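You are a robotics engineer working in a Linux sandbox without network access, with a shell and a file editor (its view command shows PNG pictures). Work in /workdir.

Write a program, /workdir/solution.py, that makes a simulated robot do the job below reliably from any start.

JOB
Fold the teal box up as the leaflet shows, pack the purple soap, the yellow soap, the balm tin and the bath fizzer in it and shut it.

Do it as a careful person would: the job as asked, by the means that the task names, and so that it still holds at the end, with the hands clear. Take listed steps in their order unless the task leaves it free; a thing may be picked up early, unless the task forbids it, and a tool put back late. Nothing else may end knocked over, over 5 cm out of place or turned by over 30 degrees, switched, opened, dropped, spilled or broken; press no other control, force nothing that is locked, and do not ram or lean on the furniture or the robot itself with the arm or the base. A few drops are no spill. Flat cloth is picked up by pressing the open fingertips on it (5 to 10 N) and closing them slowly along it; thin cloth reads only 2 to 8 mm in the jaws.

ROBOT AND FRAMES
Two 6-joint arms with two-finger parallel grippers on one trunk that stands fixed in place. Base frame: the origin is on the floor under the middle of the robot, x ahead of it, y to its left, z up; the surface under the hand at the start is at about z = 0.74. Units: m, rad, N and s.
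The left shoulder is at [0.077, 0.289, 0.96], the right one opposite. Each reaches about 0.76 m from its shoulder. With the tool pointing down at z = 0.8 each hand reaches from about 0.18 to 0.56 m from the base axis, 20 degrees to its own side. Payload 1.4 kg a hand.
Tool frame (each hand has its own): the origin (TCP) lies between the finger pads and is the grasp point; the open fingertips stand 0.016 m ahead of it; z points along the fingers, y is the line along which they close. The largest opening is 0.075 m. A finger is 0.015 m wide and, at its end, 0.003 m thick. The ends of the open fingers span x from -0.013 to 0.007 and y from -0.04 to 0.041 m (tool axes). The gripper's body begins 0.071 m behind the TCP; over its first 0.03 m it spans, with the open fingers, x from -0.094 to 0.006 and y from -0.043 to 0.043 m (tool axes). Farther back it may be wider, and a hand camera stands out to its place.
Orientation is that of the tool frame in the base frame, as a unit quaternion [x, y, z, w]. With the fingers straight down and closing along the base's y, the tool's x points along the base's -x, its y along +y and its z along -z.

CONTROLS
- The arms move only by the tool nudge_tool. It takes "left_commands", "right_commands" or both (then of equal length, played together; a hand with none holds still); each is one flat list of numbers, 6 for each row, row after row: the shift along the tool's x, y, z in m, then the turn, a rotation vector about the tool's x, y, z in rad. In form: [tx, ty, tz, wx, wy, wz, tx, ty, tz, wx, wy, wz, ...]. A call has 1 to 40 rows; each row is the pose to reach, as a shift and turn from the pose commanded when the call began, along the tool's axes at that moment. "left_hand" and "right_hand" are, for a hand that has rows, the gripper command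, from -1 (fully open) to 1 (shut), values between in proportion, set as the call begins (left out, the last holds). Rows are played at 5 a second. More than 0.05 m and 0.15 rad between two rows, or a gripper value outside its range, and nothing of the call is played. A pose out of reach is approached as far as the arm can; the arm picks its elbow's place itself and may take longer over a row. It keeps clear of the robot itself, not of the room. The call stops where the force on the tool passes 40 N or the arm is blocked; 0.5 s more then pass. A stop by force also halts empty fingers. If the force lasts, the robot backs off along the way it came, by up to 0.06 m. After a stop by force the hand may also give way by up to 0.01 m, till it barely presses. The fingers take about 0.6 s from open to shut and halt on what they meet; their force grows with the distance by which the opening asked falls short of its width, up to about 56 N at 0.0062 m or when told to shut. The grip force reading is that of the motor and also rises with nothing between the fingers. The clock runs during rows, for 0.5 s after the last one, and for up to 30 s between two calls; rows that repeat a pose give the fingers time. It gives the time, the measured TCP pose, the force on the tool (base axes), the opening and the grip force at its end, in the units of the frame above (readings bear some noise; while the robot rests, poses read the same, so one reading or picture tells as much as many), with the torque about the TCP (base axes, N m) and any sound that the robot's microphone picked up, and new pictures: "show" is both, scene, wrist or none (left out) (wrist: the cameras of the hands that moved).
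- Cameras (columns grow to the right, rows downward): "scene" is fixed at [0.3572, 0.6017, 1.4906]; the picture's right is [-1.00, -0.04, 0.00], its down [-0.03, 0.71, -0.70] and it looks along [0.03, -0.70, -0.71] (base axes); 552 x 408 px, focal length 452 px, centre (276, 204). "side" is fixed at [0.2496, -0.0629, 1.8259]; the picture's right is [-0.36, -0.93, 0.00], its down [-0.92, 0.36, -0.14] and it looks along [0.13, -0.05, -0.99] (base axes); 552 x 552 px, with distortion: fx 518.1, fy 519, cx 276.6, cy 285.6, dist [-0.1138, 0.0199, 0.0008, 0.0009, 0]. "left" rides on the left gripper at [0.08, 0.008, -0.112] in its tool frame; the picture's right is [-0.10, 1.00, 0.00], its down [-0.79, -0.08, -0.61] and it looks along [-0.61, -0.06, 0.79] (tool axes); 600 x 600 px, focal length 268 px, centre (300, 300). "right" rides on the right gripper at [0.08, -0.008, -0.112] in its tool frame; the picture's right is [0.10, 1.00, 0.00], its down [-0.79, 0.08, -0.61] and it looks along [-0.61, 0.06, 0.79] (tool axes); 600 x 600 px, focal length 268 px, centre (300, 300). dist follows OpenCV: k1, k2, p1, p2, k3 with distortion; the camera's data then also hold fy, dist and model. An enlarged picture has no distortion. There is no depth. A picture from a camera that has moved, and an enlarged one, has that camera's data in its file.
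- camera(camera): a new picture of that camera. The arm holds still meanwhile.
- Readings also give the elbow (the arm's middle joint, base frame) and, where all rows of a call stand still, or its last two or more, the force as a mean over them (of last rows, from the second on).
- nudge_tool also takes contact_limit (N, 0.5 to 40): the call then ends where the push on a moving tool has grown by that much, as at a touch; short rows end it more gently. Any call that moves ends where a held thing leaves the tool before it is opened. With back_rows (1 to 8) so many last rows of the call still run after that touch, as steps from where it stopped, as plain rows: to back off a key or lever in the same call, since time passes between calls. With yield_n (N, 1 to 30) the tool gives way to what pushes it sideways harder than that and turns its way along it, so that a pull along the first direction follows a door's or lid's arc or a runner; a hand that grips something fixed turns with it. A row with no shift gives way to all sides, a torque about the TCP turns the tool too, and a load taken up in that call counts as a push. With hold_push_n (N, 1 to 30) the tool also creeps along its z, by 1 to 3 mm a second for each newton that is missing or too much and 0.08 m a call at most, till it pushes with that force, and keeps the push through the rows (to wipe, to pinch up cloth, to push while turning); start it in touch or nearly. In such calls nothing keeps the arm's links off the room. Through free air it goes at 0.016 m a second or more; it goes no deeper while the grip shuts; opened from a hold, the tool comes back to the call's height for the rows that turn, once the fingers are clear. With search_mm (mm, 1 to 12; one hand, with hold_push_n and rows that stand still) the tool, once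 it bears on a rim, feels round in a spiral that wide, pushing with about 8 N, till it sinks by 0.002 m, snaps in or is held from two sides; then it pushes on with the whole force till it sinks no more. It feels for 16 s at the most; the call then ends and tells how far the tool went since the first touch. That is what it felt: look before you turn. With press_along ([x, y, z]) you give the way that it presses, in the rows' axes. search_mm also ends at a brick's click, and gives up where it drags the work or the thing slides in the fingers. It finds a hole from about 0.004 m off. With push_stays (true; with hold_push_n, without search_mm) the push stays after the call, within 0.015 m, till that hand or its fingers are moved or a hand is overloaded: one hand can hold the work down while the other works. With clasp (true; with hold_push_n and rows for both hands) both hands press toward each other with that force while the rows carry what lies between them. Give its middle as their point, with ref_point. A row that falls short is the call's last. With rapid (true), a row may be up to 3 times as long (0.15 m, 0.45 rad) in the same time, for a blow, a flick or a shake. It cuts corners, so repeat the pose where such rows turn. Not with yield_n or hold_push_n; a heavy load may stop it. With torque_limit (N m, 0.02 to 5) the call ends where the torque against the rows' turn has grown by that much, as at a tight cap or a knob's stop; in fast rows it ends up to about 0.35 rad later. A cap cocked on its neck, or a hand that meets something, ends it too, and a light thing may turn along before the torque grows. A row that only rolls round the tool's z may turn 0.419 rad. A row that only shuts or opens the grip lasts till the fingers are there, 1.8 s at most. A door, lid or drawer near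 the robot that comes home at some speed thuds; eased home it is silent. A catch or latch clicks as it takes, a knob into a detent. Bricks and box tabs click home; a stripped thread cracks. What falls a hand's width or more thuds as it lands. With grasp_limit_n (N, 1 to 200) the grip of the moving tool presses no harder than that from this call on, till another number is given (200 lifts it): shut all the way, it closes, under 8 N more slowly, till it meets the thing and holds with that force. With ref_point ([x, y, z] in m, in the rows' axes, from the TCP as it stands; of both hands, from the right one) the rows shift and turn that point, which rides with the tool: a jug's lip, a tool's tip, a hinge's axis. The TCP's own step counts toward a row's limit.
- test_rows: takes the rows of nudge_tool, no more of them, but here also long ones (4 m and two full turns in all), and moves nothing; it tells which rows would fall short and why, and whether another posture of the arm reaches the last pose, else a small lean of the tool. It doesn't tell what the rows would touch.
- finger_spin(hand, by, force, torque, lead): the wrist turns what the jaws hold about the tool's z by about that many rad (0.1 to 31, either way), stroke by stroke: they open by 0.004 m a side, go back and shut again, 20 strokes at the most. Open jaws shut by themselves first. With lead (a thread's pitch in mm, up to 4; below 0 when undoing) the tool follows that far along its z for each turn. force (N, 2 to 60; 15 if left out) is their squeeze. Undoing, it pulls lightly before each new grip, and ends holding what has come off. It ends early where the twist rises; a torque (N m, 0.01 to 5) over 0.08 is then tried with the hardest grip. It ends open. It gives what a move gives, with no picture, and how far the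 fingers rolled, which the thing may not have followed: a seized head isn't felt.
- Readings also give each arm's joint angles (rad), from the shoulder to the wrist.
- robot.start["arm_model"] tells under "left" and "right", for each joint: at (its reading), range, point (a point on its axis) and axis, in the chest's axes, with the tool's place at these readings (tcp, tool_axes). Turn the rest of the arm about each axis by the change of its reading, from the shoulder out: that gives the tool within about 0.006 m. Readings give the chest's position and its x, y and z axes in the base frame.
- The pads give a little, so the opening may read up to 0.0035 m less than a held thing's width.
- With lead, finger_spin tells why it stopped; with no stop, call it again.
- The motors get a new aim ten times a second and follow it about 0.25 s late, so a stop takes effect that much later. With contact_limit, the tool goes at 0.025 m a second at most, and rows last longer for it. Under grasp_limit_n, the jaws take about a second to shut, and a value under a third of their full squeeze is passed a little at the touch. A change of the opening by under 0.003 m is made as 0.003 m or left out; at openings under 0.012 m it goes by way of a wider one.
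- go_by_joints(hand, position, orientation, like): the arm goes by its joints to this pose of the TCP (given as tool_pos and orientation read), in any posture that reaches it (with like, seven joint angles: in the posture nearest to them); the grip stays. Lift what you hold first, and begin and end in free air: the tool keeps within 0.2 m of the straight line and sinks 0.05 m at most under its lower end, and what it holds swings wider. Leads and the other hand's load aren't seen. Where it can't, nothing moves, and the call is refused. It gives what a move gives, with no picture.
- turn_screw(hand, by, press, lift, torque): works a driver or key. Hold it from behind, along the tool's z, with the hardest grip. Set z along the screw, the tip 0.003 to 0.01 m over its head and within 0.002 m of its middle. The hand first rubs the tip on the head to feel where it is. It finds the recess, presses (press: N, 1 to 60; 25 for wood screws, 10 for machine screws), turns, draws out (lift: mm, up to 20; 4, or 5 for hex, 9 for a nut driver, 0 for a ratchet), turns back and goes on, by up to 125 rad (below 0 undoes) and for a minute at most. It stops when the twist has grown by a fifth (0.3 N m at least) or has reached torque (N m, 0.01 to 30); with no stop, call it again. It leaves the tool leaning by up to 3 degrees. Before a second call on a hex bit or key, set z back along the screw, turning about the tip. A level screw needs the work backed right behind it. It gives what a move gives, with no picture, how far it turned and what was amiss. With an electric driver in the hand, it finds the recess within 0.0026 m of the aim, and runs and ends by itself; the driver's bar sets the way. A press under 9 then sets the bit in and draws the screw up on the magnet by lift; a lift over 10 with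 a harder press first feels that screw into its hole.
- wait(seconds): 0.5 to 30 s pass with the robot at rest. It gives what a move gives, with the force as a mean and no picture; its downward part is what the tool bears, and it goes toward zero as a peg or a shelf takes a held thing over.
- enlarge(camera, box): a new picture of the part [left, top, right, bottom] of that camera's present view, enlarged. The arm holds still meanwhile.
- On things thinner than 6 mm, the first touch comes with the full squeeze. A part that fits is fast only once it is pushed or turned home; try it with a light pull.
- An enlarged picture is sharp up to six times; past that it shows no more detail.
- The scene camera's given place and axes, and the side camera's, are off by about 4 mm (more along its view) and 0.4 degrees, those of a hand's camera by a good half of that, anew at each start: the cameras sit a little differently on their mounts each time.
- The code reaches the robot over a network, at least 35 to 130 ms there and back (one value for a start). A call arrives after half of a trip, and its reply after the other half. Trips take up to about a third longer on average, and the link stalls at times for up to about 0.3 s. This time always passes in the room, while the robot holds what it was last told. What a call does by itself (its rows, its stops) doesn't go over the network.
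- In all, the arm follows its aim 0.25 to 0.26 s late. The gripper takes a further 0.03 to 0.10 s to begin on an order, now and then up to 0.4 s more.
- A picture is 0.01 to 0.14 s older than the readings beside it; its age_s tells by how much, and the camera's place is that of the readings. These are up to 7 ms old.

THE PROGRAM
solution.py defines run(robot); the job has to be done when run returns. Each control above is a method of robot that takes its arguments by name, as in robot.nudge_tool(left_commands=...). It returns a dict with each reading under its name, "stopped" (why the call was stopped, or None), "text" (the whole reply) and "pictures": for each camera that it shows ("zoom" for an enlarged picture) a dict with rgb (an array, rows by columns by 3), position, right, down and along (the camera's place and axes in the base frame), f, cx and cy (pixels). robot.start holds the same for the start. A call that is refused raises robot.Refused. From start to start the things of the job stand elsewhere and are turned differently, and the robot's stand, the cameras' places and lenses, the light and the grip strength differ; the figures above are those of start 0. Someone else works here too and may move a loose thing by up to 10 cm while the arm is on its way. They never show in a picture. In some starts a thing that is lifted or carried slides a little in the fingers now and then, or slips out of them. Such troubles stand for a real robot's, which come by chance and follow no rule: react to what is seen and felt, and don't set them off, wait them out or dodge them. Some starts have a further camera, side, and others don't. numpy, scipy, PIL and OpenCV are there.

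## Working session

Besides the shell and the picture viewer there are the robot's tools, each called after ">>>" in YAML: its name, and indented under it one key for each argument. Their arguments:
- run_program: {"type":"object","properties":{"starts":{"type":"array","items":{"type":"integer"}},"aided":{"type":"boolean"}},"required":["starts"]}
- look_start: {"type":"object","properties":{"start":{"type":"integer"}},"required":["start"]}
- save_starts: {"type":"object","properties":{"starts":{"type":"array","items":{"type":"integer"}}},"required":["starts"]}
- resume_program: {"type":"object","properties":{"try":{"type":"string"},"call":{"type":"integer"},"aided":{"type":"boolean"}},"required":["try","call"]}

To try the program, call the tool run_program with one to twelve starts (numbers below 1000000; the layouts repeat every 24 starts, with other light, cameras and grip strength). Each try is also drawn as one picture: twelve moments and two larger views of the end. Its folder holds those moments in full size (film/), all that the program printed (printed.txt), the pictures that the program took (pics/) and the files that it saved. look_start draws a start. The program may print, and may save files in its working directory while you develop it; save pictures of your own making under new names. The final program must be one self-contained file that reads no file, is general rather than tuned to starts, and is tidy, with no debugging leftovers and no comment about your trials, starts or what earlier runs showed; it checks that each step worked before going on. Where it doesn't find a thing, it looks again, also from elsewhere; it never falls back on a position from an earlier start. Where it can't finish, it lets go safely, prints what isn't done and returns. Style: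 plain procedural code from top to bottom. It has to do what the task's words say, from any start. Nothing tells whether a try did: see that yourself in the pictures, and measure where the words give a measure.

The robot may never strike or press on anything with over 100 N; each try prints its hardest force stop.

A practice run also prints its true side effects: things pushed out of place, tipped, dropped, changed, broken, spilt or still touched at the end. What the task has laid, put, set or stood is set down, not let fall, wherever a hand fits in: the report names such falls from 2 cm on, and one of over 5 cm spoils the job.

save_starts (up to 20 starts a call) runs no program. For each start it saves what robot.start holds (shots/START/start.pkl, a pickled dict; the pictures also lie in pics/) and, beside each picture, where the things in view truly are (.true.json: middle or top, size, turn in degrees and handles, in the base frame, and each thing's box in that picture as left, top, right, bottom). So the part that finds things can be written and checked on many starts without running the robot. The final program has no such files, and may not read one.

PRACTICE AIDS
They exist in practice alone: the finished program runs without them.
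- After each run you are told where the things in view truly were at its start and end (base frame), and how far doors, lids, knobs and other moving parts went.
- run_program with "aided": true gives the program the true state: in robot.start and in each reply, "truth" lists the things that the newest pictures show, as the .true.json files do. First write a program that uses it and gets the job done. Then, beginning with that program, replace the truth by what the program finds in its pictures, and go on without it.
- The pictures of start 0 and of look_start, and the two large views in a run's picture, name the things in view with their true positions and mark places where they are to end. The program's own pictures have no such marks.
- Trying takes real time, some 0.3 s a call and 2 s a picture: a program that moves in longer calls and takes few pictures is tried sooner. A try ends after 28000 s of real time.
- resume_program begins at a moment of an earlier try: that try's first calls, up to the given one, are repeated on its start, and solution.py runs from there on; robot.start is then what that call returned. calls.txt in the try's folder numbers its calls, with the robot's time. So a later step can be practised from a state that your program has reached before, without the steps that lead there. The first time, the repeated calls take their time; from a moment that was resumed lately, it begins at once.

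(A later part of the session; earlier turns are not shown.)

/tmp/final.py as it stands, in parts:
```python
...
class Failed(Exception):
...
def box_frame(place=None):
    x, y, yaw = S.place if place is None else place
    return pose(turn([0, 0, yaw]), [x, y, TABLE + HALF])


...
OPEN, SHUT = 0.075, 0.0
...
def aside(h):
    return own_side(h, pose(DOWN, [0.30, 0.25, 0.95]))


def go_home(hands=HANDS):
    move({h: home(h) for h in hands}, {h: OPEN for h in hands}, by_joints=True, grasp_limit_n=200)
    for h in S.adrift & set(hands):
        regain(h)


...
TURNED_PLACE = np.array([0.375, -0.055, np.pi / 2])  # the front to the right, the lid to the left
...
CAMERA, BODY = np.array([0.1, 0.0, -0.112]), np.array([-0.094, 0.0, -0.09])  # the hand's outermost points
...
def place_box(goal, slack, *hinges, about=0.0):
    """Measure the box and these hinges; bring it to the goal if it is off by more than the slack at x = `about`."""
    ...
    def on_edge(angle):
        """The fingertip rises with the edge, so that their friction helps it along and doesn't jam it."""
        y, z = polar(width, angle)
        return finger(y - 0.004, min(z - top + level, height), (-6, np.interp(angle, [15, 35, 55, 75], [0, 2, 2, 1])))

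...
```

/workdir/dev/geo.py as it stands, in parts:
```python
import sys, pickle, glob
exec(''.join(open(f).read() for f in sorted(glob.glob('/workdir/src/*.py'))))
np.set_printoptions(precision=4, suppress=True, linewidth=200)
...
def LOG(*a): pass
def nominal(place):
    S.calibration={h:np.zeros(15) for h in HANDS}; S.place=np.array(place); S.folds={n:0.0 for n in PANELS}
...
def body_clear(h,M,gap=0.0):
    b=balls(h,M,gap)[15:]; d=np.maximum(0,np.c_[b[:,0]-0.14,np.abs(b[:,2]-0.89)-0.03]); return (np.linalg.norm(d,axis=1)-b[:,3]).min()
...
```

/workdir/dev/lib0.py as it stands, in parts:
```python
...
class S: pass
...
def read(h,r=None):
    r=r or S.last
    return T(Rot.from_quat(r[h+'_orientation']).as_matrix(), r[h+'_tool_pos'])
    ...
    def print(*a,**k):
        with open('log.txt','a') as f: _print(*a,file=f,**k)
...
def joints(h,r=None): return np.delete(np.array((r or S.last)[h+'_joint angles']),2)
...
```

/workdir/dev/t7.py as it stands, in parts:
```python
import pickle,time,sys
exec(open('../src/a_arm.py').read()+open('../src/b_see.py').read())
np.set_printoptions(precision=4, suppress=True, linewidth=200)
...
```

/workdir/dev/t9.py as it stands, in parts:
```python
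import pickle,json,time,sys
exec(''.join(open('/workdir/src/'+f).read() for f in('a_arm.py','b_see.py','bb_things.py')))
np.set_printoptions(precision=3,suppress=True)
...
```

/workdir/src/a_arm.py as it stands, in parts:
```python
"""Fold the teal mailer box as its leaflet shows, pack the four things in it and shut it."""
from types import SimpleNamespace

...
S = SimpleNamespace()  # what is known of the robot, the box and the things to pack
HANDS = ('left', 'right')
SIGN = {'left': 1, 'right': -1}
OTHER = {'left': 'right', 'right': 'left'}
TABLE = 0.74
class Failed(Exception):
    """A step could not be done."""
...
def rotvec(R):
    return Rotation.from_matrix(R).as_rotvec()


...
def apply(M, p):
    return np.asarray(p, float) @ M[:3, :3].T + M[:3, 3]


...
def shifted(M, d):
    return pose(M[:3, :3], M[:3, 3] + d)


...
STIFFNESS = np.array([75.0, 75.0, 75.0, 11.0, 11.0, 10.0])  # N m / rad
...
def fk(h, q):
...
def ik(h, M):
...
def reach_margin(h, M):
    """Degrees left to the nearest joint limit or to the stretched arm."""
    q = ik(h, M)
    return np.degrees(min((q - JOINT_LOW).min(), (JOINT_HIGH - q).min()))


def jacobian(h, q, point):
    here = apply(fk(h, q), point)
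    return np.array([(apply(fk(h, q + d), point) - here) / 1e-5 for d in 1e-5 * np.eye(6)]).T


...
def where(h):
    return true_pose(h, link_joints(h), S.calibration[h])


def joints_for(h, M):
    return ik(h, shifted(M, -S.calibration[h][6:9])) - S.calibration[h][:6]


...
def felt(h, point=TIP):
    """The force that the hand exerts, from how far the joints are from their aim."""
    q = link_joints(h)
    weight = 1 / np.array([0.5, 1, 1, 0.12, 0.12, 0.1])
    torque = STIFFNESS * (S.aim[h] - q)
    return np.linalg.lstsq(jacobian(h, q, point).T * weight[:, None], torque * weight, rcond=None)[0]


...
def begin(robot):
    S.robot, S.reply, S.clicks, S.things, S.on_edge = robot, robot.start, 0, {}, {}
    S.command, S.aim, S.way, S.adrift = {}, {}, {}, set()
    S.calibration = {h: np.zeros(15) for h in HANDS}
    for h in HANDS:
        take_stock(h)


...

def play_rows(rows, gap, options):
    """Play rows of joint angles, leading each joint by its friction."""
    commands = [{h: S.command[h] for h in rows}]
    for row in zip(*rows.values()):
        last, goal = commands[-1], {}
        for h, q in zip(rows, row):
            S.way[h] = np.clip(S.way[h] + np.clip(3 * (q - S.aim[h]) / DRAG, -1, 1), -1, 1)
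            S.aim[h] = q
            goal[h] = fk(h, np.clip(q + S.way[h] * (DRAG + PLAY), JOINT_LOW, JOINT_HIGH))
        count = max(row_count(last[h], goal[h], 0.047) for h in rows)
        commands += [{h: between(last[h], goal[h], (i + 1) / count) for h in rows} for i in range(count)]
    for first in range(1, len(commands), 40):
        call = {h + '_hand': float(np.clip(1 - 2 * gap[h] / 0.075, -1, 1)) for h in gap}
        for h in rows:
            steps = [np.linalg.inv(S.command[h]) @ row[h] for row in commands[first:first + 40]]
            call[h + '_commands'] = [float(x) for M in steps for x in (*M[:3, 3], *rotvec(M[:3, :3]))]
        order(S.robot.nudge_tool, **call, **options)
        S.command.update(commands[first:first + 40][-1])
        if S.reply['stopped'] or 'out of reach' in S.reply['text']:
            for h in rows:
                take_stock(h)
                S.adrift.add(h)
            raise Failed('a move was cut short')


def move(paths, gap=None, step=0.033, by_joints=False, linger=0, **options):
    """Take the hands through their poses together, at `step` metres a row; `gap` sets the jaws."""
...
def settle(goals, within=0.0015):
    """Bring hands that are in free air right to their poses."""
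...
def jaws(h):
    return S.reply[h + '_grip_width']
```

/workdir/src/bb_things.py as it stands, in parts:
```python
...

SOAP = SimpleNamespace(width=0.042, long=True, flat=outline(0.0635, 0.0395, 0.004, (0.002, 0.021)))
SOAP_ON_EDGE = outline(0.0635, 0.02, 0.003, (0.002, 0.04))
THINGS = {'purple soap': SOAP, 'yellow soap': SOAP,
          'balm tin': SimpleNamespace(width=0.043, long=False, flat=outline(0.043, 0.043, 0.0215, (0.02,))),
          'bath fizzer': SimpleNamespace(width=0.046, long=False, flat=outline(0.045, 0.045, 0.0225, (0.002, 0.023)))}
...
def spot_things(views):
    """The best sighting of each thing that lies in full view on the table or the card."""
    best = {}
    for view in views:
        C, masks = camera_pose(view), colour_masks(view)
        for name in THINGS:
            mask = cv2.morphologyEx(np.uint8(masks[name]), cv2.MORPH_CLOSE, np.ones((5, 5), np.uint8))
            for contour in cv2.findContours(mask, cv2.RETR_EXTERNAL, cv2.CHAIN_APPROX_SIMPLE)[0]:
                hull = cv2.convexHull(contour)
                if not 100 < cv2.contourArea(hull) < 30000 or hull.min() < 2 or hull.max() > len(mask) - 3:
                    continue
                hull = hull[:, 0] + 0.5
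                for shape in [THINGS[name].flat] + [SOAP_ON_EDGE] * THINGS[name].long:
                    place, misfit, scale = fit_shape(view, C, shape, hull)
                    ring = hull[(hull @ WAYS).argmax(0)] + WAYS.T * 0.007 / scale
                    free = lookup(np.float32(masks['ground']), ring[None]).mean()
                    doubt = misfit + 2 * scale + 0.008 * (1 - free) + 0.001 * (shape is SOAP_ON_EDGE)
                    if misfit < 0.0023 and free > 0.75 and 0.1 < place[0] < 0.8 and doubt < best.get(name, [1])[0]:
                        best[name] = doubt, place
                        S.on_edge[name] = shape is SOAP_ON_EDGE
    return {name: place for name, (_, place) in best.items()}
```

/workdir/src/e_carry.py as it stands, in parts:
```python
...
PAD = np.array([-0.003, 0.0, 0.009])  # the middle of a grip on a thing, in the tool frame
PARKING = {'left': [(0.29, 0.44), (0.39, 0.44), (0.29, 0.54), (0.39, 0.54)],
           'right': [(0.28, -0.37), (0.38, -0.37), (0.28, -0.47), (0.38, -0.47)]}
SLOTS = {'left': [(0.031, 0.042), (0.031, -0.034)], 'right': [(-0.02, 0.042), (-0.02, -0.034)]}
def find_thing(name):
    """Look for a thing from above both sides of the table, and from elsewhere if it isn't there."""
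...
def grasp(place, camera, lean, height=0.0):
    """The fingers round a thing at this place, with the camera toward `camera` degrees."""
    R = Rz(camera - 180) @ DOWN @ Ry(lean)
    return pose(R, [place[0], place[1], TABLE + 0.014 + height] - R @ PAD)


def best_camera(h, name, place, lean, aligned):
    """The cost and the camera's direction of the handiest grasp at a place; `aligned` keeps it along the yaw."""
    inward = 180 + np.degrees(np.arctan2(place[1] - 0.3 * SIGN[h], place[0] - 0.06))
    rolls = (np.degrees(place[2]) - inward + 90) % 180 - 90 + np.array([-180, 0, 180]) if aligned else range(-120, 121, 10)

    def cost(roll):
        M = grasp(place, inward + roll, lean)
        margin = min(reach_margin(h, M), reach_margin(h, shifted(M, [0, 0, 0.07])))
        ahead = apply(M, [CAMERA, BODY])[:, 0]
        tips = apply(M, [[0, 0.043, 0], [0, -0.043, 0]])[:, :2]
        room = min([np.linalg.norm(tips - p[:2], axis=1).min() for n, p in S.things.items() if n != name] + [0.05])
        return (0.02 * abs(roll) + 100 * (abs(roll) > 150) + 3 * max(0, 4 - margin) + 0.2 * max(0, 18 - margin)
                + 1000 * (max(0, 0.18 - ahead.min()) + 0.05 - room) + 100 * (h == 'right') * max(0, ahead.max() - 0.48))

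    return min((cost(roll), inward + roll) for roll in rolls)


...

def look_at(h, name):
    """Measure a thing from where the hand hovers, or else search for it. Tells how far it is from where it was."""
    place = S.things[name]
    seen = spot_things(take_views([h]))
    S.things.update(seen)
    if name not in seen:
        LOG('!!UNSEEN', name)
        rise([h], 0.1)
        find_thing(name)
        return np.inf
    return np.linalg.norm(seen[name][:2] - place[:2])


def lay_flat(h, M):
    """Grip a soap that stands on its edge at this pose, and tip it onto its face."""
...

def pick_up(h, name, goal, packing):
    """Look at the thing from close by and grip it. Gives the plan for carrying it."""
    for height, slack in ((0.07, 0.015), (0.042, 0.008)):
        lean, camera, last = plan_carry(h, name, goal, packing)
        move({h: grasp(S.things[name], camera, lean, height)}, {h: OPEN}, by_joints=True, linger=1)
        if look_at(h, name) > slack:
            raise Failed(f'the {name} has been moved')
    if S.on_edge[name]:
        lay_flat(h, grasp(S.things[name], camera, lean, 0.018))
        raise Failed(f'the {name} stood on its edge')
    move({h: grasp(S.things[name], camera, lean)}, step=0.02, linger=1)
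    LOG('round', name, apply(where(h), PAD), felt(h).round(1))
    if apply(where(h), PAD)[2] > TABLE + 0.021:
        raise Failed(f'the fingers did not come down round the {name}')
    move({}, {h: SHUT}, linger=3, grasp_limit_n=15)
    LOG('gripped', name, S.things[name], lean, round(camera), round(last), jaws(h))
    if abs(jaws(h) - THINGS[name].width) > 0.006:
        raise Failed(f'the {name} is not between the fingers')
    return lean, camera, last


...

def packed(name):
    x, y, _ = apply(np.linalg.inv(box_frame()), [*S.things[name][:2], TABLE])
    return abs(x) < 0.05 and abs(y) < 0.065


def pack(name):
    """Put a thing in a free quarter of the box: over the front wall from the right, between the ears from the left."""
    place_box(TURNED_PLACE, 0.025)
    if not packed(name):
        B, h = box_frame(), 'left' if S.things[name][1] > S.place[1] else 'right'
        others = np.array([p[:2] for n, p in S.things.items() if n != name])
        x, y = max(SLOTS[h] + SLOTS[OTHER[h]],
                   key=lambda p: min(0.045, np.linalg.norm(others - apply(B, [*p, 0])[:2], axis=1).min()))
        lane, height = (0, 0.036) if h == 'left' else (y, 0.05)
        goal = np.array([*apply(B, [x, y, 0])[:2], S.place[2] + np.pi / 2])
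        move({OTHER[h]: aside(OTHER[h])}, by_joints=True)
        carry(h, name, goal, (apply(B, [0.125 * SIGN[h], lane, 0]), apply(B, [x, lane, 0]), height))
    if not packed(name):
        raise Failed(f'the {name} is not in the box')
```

```bash
cd /workdir && cp -r src dev/src_v1 && python3 - <<'EOF'
import re
def sub(f,a,b):
    p='/workdir/src/'+f; s=open(p).read(); assert s.count(a)==1,(f,a[:60],s.count(a)); open(p,'w').write(s.replace(a,b))
def cut(f,a,b,new):
    p='/workdir/src/'+f; s=open(p).read(); i=s.index(a); j=s.index(b,i) if b else len(s); open(p,'w').write(s[:i]+new+s[j:])
open('/workdir/dev/ed.py','w').write('''def sub(f,a,b):
    p='/workdir/src/'+f; s=open(p).read(); assert s.count(a)==1,(f,a[:60],s.count(a)); open(p,'w').write(s.replace(a,b))
def cut(f,a,b,new):
    p='/workdir/src/'+f; s=open(p).read(); i=s.index(a); j=s.index(b,i) if b else len(s); open(p,'w').write(s[:i]+new+s[j:])
''')
# ---- arm
sub('a_arm.py','''def play_rows(rows, gap, options):''','''def as_rows(h, poses):
    steps = [np.linalg.inv(S.command[h]) @ M for M in poses]
    return {h + '_commands': [float(x) for M in steps for x in (*M[:3, 3], *rotvec(M[:3, :3]))]}


def reachable(h, path):
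    """Ask the robot whether a hand can go through these poses by its joints."""
    q = [S.aim[h]] + [joints_for(h, M) for M in path]
    poses = [fk(h, row) for a, b in zip(q, q[1:]) for row in np.linspace(a, b, 5)[1:]]
    return 'fall short' not in S.robot.test_rows(**as_rows(h, poses))['text']


def play_rows(rows, gap, options):''')
sub('a_arm.py','''            steps = [np.linalg.inv(S.command[h]) @ row[h] for row in commands[first:first + 40]]
            call[h + '_commands'] = [float(x) for M in steps for x in (*M[:3, 3], *rotvec(M[:3, :3]))]
''','''            call.update(as_rows(h, [row[h] for row in commands[first:first + 40]]))
''')
# ---- carry
cut('e_carry.py','PARKING = ','SLOTS = ','''PARKING = {'left': [(0.33, 0.44), (0.425, 0.44), (0.51, 0.40)], 'right': [(0.33, -0.36), (0.33, -0.46), (0.41, -0.41)]}
''')
cut('e_carry.py','def best_camera','def look_at','''def rated_grasps(h, name, place, lean, turns):
    """The grasps at a place that are within the arm's range, as (cost, camera), the camera at these turns from its yaw."""
    others = np.array([p[:2] for n, p in S.things.items() if n != name] + [(0, 0)])
    rated = []
    for camera in np.degrees(place[2]) + np.array(turns):
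        M = grasp(place, camera, lean)
        margin = min(reach_margin(h, M), reach_margin(h, shifted(M, [0, 0, 0.08])))
        ahead = apply(M, [CAMERA, BODY])[:, 0]
        room = np.linalg.norm(apply(M, [[0, 0.043, 0], [0, -0.043, 0]])[:, None, :2] - others, axis=2).min()
        tight = max(0, 0.18 - ahead.min()) + max(0, 0.05 - room) + (h == 'right') * max(0, ahead.max() - 0.48) / 4
        if margin > 1:
            rated.append((abs(ik(h, M)[5]) + max(0, 12 - margin) + 400 * tight, camera))
    return rated


def plan_carry(name, goals, packing):
    """The handiest way to take a thing to one of these goals (hand, place), if it can be, unlike those tried before."""
    start, thing, plans = S.things[name], THINGS[name], []
    grips = [(thing.width, (0, 180) if thing.length else range(0, 360, 15))]
    if thing.length and not packing:
        grips.append((thing.length, (90, 270)))
    for (h, goal), lean in product(goals, (0, -15, -30) if packing else (0, -15, 15, -30, 30, -42)):
        ends = rated_grasps(h, name, goal, lean, range(0, 360, 180 if packing else 30))
        for (width, turns), (toll, last) in product(grips, sorted(ends)[:1]):
            for cost, camera in rated_grasps(h, name, start, lean, turns):
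                R = grasp(start, camera, lean)[:3, :3]
                cost += sum(5 for earlier in S.tried if np.linalg.norm(rotvec(earlier.T @ R)) < 0.2)
                plans.append(SimpleNamespace(cost=cost + toll + 0.1 * abs(lean) + 8 * (width > thing.width), hand=h,
                                             goal=goal, lean=lean, width=width, first=camera, last=last, yaw=start[2]))
    for plan in sorted(plans, key=lambda p: p.cost)[:60]:
        path = [grasp(start, plan.first, plan.lean, z) for z in (0.07, 0)] + [grasp(plan.goal, plan.last, plan.lean, z) for z in (0, 0.08)]
        if reachable(plan.hand, [shifted(M, [-0.01, 0, 0]) for M in path]):
            S.tried.append(path[0][:3, :3])
            return plan


''')
cut('e_carry.py','def pick_up','def packed','''def pick_up(name, plan):
    """Look at the thing from close by and grip it. Gives the direction of the camera."""
    h, camera = plan.hand, plan.first
    for height, slack in ((0.07, 0.015), (0.042, 0.008)):
        move({h: grasp(S.things[name], camera, plan.lean, height)}, {h: OPEN}, by_joints=True, linger=1)
        shift = look_at(h, name)
        turned = (np.degrees(S.things[name][2] - plan.yaw) + 90) % 180 - 90 if THINGS[name].length else 0
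        if shift > slack or abs(turned) > 15:
            raise Failed(f'the {name} is not where it was seen')
        camera = plan.first + turned
    if S.on_edge[name]:
        lay_flat(h, grasp(S.things[name], camera, plan.lean, 0.018))
        raise Failed(f'the {name} stood on its edge')
    move({h: grasp(S.things[name], camera, plan.lean, 0.026)}, step=0.02)
    settle({h: grasp(S.things[name], camera, plan.lean, 0.026)}, (OPEN - plan.width) / 6)
    move({h: grasp(S.things[name], camera, plan.lean)}, step=0.02, linger=1)
    LOG('round', name, apply(where(h), PAD), felt(h).round(1))
    if apply(where(h), PAD)[2] > TABLE + 0.021:
        raise Failed(f'the fingers did not come down round the {name}')
    move({}, {h: SHUT}, linger=3, grasp_limit_n=15)
    LOG('gripped', name, S.things[name], vars(plan), jaws(h))
    if abs(jaws(h) - plan.width) > 0.006:
        raise Failed(f'the {name} is not between the fingers')
    return camera


def carry(name, plan, gate=None):
    """Carry a thing low over the table and set it down at its goal.

    A gate is the way into the box: a point outside it, a point inside it and the height between them."""
    first = pick_up(name, plan)
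    h, goal, lean, last = plan.hand, plan.goal, plan.lean, plan.last
    start, steps = S.things[name], np.linspace(0, 1, 9)
    places = start[:2] + steps[:, None] * ((gate[0] if gate else goal)[:2] - start[:2])
    change = ik(h, grasp(goal, last, lean)) - ik(h, grasp(start, first, lean))
    last += 360 * round((first - last + SIGN[h] * np.degrees(change[5] - change[0])) / 360)  # the way that the wrist can turn
    crowded = any(np.linalg.norm(places - p[:2], axis=1).min() < 0.08 for n, p in S.things.items() if n != name)
    path = [grasp(p, first + t * (last - first), lean, 0.034 if crowded else 0.014) for p, t in zip(places, steps)]
    if gate:
        path += [grasp(p, last, lean, gate[2]) for p in (gate[0], gate[0], gate[1], goal)]
    move({h: path}, step=0.025)
    move({h: grasp(goal, last, lean, 0.002 if gate else -0.001)}, step=0.012, linger=1)
    LOG('down', name, jaws(h), apply(where(h), PAD), felt(h).round(1))
    move({}, {h: plan.width + 0.011}, linger=1, grasp_limit_n=200)
    move({h: grasp(goal, last, lean, 0.08)}, step=0.025)
    S.things[name], S.tried = goal, []
    move({}, {h: OPEN}, linger=1)
    off = look_at(h, name)
    LOG('lies', name, off)


def room_at(place, name):
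    """How far a place is from the other things."""
    return min([np.linalg.norm(p[:2] - place[:2]) for n, p in S.things.items() if n != name] + [1])


def parked(name):
    return min(np.linalg.norm(S.things[name][:2] - place) for h in HANDS for place in PARKING[h]) < 0.03


def park(name):
    """Move a thing to the side, out of the way of the box."""
    if name not in S.things:
        find_thing(name)
    if parked(name):
        return
    move({h: aside(h) for h in HANDS}, {h: OPEN for h in HANDS}, by_joints=True)
    goals = [(h, np.array([*max(PARKING[h], key=lambda p: min(0.088, room_at(p, name))), 0.0])) for h in HANDS]
    plan = plan_carry(name, [(h, goal) for h, goal in goals if room_at(goal, name) > 0.06 and SIGN[h] * S.things[name][1] > -0.08], False)
    if not plan:
        del S.things[name]
        raise Failed(f'the {name} is out of reach')
    carry(name, plan)
    go_home()
    if not parked(name):
        raise Failed(f'the {name} could not be moved aside')


''')
cut('e_carry.py','def pack(name)',None,'''def pack(name):
    """Put a thing in a free quarter of the box: over the front wall from the right, between the ears from the left."""
    place_box(TURNED_PLACE, 0.025)
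    if name not in S.things:
        find_thing(name)
    if packed(name):
        return
    B, h = box_frame(), 'left' if S.things[name][1] > S.place[1] else 'right'
    x, y = max(SLOTS[h] + SLOTS[OTHER[h]], key=lambda p: min(0.045, room_at(apply(B, [*p, 0]), name)))
    lane, height = (0, 0.036) if h == 'left' else (y, 0.05)
    move({OTHER[h]: aside(OTHER[h])}, by_joints=True)
    plan = plan_carry(name, [(h, np.array([*apply(B, [x, y, 0])[:2], S.place[2] + np.pi / 2]))], True)
    if plan:
        carry(name, plan, (apply(B, [0.125 * SIGN[h], lane, 0]), apply(B, [x, lane, 0]), height))
    else:
        park(name)
    if not packed(name):
        raise Failed(f'the {name} is not in the box')
''')
sub('a_arm.py','S.robot, S.reply, S.clicks, S.things, S.on_edge = robot, robot.start, 0, {}, {}','''S.robot, S.reply, S.clicks, S.hardest = robot, robot.start, 0, 27
    S.things, S.on_edge, S.tried = {}, {}, []''')
sub('a_arm.py','''    q = ik(h, M)
    return fk(h, q + jacobian(h, q, point).T @ np.asarray(force, float) / STIFFNESS)''','''    q = ik(h, M)
    return fk(h, q + jacobian(h, q, point).T @ np.clip(force, -S.hardest, S.hardest) / STIFFNESS)''')
sub('a_arm.py','''                S.adrift.add(h)
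''','''                S.adrift.add(h)
            if 'force' in str(S.reply['stopped']):
                S.hardest = 22
''')
sub('bb_things.py','width=0.042, long=True','width=0.042, length=0.066')
p='/workdir/src/bb_things.py'; s=open(p).read(); open(p,'w').write(s.replace('long=False','length=None').replace('[SOAP_ON_EDGE] * THINGS[name].long','[SOAP_ON_EDGE] * (THINGS[name] is SOAP)'))
sub('a_arm.py','from types import','from itertools import product\nfrom types import')
EOF
grep -h "STOP" runs/*/log.txt | grep -v None | cut -d' ' -f4-14 | sed 's/[0-9.]\+/#/g' | sort | uniq -c | sort -rn | head -5
cat > dev/mc.py <<'EOF'
exec(open('/workdir/dev/geo.py').read())
import time
nominal(TURNED_PLACE); S.aim={h:ik(h,aside(h)) for h in HANDS}
def reachable(h,path): return min(body_clear(h,M,0.075) for M in path)>0.005
rng=np.random.default_rng(0); t0=time.time(); N=250; worst=[]
for i in range(N):
    s=rng.choice([1,-1]); name=rng.choice(['purple soap','balm tin']); p=np.array([rng.uniform(0.21,0.69 if s>0 else 0.64),s*rng.uniform(0.03,0.52),rng.uniform(0,3.14)])
    S.things={name:p}; S.tried=[]; k=rng.integers(2)
    plan=plan_carry(name,[(h,np.array([*PARKING[h][k],0])) for h in HANDS if SIGN[h]*p[1]>-0.08],False)
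    if not plan: print('none',name,p,np.hypot(p[0]-0.06,abs(p[1])-0.3).round(3)); continue
    h,goal,lean,first,last=plan.hand,plan.goal,plan.lean,plan.first,plan.last
    change=ik(h,grasp(goal,last,lean))-ik(h,grasp(p,first,lean)); last+=360*round((first-last+SIGN[h]*np.degrees(change[5]-change[0]))/360)
    path=[grasp(p+t*(goal-p),first+t*(last-first),lean,0.02) for t in np.linspace(0,1,9)]
    m=min(reach_margin(h,M) for M in path); b=min(body_clear(h,M,0.04) for M in path)
    if m<2 or b<0.015 or plan.width>0.05: print(name,p,h,lean,round(first),round(last),plan.width,'margin',round(m),'body',round(b,3))
print((time.time()-t0)/N)
EOF
python3 dev/mc.py
```

```text
     12 stopped in row # (left hand): the force on the tool
     10 stopped in row # (right hand): the held thing left the
      8 stopped in row # (right hand): the force on the tool
      6 row # (right hand): the force on the tool passed its
      5 row # (left hand): the force on the tool passed its
purple soap [0.6682 0.2749 1.3352] left -42 167 210 0.066 margin 35 body 0.135
purple soap [0.6138 0.0627 1.0811] left -30 152 210 0.066 margin 23 body 0.054
none purple soap [0.6787 0.4101 0.9698] 0.628
purple soap [ 0.5764 -0.4328  1.2287] right -42 160 210 0.066 margin 19 body 0.06
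purple soap [0.6765 0.3589 1.668 ] left -42 186 210 0.066 margin 14 body 0.055
purple soap [ 0.5571 -0.0411  1.1763] left -30 157 210 0.066 margin 22 body 0.054
none purple soap [0.6603 0.0424 0.5803] 0.653
purple soap [0.2162 0.4356 1.5582] left 30 179 150 0.066 margin 27 body 0.046
0.026643272399902343
```

```bash
cd /workdir; wc -l src/*; cat src/a_arm.py
```

```text
  282 src/a_arm.py
  322 src/b_see.py
   81 src/bb_things.py
  208 src/c_box.py
  304 src/d_fold.py
  188 src/e_carry.py
  168 src/f_lid.py
   49 src/g_run.py
 1602 total
"""Fold the teal mailer box as its leaflet shows, pack the four things in it and shut it."""
from itertools import product
from types import SimpleNamespace

import cv2
import numpy as np
from scipy.spatial.transform import Rotation

S = SimpleNamespace()  # what is known of the robot, the box and the things to pack
HANDS = ('left', 'right')
SIGN = {'left': 1, 'right': -1}
OTHER = {'left': 'right', 'right': 'left'}
TABLE = 0.74


class Failed(Exception):
    """A step could not be done."""


# ---------------------------------------------------------------- poses

def pose(R, p):
    M = np.eye(4)
    M[:3, :3], M[:3, 3] = R, p
    return M


def turn(v):
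    return Rotation.from_rotvec(v).as_matrix()


def rotvec(R):
    return Rotation.from_matrix(R).as_rotvec()


def Rx(deg):
    return turn([np.radians(deg), 0, 0])


def Ry(deg):
    return turn([0, np.radians(deg), 0])


def Rz(deg):
    return turn([0, 0, np.radians(deg)])


def apply(M, p):
    return np.asarray(p, float) @ M[:3, :3].T + M[:3, 3]


def between(A, B, t):
    R = A[:3, :3] @ turn(t * rotvec(A[:3, :3].T @ B[:3, :3]))
    return pose(R, A[:3, 3] + t * (B[:3, 3] - A[:3, 3]))


def shifted(M, d):
    return pose(M[:3, :3], M[:3, 3] + d)


def cos_sin(deg):
    return np.cos(np.radians(deg)), np.sin(np.radians(deg))


def polar(radius, deg):
    return radius * np.array(cos_sin(deg))


DOWN = np.diag([-1.0, 1.0, -1.0])
TIP = np.array([0.0, 0.0, 0.016])  # between the fingertips, in the tool frame


# ---------------------------------------------------------------- arms

UPPER, FORE, BEND, WRIST = 0.264, 0.25224, 0.24017, 0.074
FLANGE = np.array([0.044, 0.0, 0.1663])
JOINT_LOW = np.array([-2.57, -1.52, BEND + 0.15, -1.52, 0.05, -2.045])
JOINT_HIGH = np.array([3.0, 2.04, 3.04, 1.52, 3.09, 2.045])
STIFFNESS = np.array([75.0, 75.0, 75.0, 11.0, 11.0, 10.0])  # N m / rad
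DRAG = np.radians([0.33, 0.70, 0.62, 0.45, 0.38, 0.52])  # how far friction leaves a joint behind its aim
PLAY = np.radians([0.18, 0.05, 0.0, 0.08, 0.08, 0.09])  # how far a link stays behind its motor


def fk(h, q):
    s = SIGN[h]
    A = turn([0, 0, -s * q[0]])
    angles = np.array([q[1], q[1] + q[2] - BEND, q[1] + q[2] + q[3]])
    links = np.array([UPPER, FORE, WRIST])
    R = A @ turn([0, angles[2], 0]) @ turn([-s * (q[4] - np.pi / 2), 0, 0]) @ turn([0, 0, -s * q[5]])
    return pose(R, A @ [0.02 + links @ np.sin(angles), 0, links @ np.cos(angles)] + [0.06, 0.3 * s, 0.96] + R @ FLANGE)


def ik(h, M):
    s = SIGN[h]
    p = apply(M, -FLANGE) - [0.06, 0.3 * s, 0.96]
    yaw = np.arctan2(p[1], p[0])
    R = turn([0, 0, -yaw]) @ M[:3, :3]
    pitch = np.arctan2(R[0, 2], R[2, 2]) % (2 * np.pi)
    lean = np.arcsin(np.clip(R[1, 2], -1, 1))
    u, w = np.hypot(p[0], p[1]) - 0.02 - WRIST * np.sin(pitch), p[2] - WRIST * np.cos(pitch)
    elbow = np.arccos(np.clip((u * u + w * w - UPPER ** 2 - FORE ** 2) / (2 * UPPER * FORE), -1, 1))
    shoulder = np.arctan2(u, w) - np.arctan2(FORE * np.sin(elbow), UPPER + FORE * np.cos(elbow))
    x = (turn([0, pitch, 0]) @ turn([-lean, 0, 0])).T @ R[:, 0]
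    return np.array([-s * yaw, shoulder, elbow + BEND, pitch - shoulder - elbow - BEND,
                     np.pi / 2 + s * lean, -s * np.arctan2(x[1], x[0])])


def reach_margin(h, M):
    """Degrees left to the nearest joint limit or to the stretched arm."""
    q = ik(h, M)
    return np.degrees(min((q - JOINT_LOW).min(), (JOINT_HIGH - q).min()))


def jacobian(h, q, point):
    here = apply(fk(h, q), point)
    return np.array([(apply(fk(h, q + d), point) - here) / 1e-5 for d in 1e-5 * np.eye(6)]).T


def reading(h):
    return pose(Rotation.from_quat(S.reply[h + '_orientation']).as_matrix(), S.reply[h + '_tool_pos'])


def link_joints(h):
    return ik(h, reading(h)) - PLAY * S.way[h]


def true_pose(h, q, calibration):
    return shifted(fk(h, q + calibration[:6]), calibration[6:9])


def where(h):
    return true_pose(h, link_joints(h), S.calibration[h])


def joints_for(h, M):
    return ik(h, shifted(M, -S.calibration[h][6:9])) - S.calibration[h][:6]


def aimed(h):
    return true_pose(h, S.aim[h], S.calibration[h])


def pressing(h, M, force, point=TIP):
    """The pose to aim at so that the soft arm, held up at M, presses with this force."""
    q = ik(h, M)
    return fk(h, q + jacobian(h, q, point).T @ np.clip(force, -S.hardest, S.hardest) / STIFFNESS)


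def felt(h, point=TIP):
    """The force that the hand exerts, from how far the joints are from their aim."""
    q = link_joints(h)
    weight = 1 / np.array([0.5, 1, 1, 0.12, 0.12, 0.1])
    torque = STIFFNESS * (S.aim[h] - q)
    return np.linalg.lstsq(jacobian(h, q, point).T * weight[:, None], torque * weight, rcond=None)[0]


def take_stock(h):
    """Take the arm's commanded pose to be the measured one."""
    S.command[h] = reading(h)
    S.aim[h] = ik(h, S.command[h])
    S.way[h] = np.zeros(6)


def begin(robot):
    S.robot, S.reply, S.clicks, S.hardest = robot, robot.start, 0, 27
    S.things, S.on_edge, S.tried = {}, {}, []
    S.command, S.aim, S.way, S.adrift = {}, {}, {}, set()
    S.calibration = {h: np.zeros(15) for h in HANDS}
    for h in HANDS:
        take_stock(h)


def order(control, **arguments):
    """Call one of the robot's controls, keep its readings and count the clicks that it heard."""
    try:
        S.reply = control(**arguments)
    except S.robot.Refused as refusal:
        raise Failed(f'a move was refused: {refusal}') from None
    S.clicks += S.reply['text'].count('click')


def row_count(A, B, step):
    d = np.linalg.inv(A) @ B
    return max(1, int(np.ceil(max(np.linalg.norm(d[:3, 3]), 0.33 * np.linalg.norm(rotvec(d[:3, :3]))) / step - 1e-6)))


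def as_rows(h, poses):
    steps = [np.linalg.inv(S.command[h]) @ M for M in poses]
    return {h + '_commands': [float(x) for M in steps for x in (*M[:3, 3], *rotvec(M[:3, :3]))]}


def reachable(h, path):
    """Ask the robot whether a hand can go through these poses by its joints."""
    q = [S.aim[h]] + [joints_for(h, M) for M in path]
    poses = [fk(h, row) for a, b in zip(q, q[1:]) for row in np.linspace(a, b, 5)[1:]]
    return 'fall short' not in S.robot.test_rows(**as_rows(h, poses))['text']


def play_rows(rows, gap, options):
    """Play rows of joint angles, leading each joint by its friction."""
    commands = [{h: S.command[h] for h in rows}]
    for row in zip(*rows.values()):
        last, goal = commands[-1], {}
        for h, q in zip(rows, row):
            S.way[h] = np.clip(S.way[h] + np.clip(3 * (q - S.aim[h]) / DRAG, -1, 1), -1, 1)
            S.aim[h] = q
            goal[h] = fk(h, np.clip(q + S.way[h] * (DRAG + PLAY), JOINT_LOW, JOINT_HIGH))
        count = max(row_count(last[h], goal[h], 0.047) for h in rows)
        commands += [{h: between(last[h], goal[h], (i + 1) / count) for h in rows} for i in range(count)]
    for first in range(1, len(commands), 40):
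        call = {h + '_hand': float(np.clip(1 - 2 * gap[h] / 0.075, -1, 1)) for h in gap}
        for h in rows:
            call.update(as_rows(h, [row[h] for row in commands[first:first + 40]]))
        order(S.robot.nudge_tool, **call, **options)
        S.command.update(commands[first:first + 40][-1])
        if S.reply['stopped'] or 'out of reach' in S.reply['text']:
            for h in rows:
                take_stock(h)
                S.adrift.add(h)
            if 'force' in str(S.reply['stopped']):
                S.hardest = 22
            raise Failed('a move was cut short')


def move(paths, gap=None, step=0.033, by_joints=False, linger=0, **options):
    """Take the hands through their poses together, at `step` metres a row; `gap` sets the jaws."""
    gap = gap or {}
    paths = {h: p if isinstance(p, list) else [p] for h, p in paths.items()}
    paths.update({h: [aimed(h)] for h in gap if h not in paths})
    rows = {h: [] for h in paths}
    last = {h: aimed(h) for h in paths}
    for i in range(max(len(p) for p in paths.values())):
        goal = {h: p[min(i, len(p) - 1)] for h, p in paths.items()}
        count = max(row_count(last[h], goal[h], step) for h in paths)
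        for h in paths:
            a, b = joints_for(h, last[h]), joints_for(h, goal[h])
            for t in np.arange(1, count + 1) / count:
                rows[h].append(a + t * (b - a) if by_joints else joints_for(h, between(last[h], goal[h], t)))
        last = goal
    play_rows({h: r + r[-1:] * linger for h, r in rows.items()}, gap, options)


def settle(goals, within=0.0015):
    """Bring hands that are in free air right to their poses."""
    for _ in range(2):
        off = [h for h, M in goals.items() if np.linalg.norm(apply(where(h), TIP) - apply(M, TIP)) > within]
        if not off:
            return
        rows = {}
        for h in off:
            error = joints_for(h, goals[h]) - link_joints(h)
            rows[h] = [S.aim[h] + np.where(error * S.way[h] > 0, error, 0.5 * error)] * 2
        play_rows(rows, {}, {})


def push_along(h, path, most, step=0.012):
    """Take a hand through its poses one by one, each time leading it by the resistance that it feels."""
    for M in path:
        force = felt(h)
        move({h: pressing(h, M, force * min(1, most / (np.linalg.norm(force) + 1e-6)))}, step=step)


def relax(*hands):
    """Stop pushing: aim at where the hands are."""
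    move({h: where(h) for h in hands}, step=0.012)


def regain(h):
    """After a move was cut short, give the hand a commanded pose that is known again."""
    M = fk(h, S.aim[h])
    order(S.robot.go_by_joints, hand=h, position=M[:3, 3].tolist(),
          orientation=Rotation.from_matrix(M[:3, :3]).as_quat().tolist())
    S.command[h], S.way[h] = M, np.zeros(6)
    S.adrift.discard(h)


def pause(seconds):
    order(S.robot.wait, seconds=seconds)


def jaws(h):
    return S.reply[h + '_grip_width']
```

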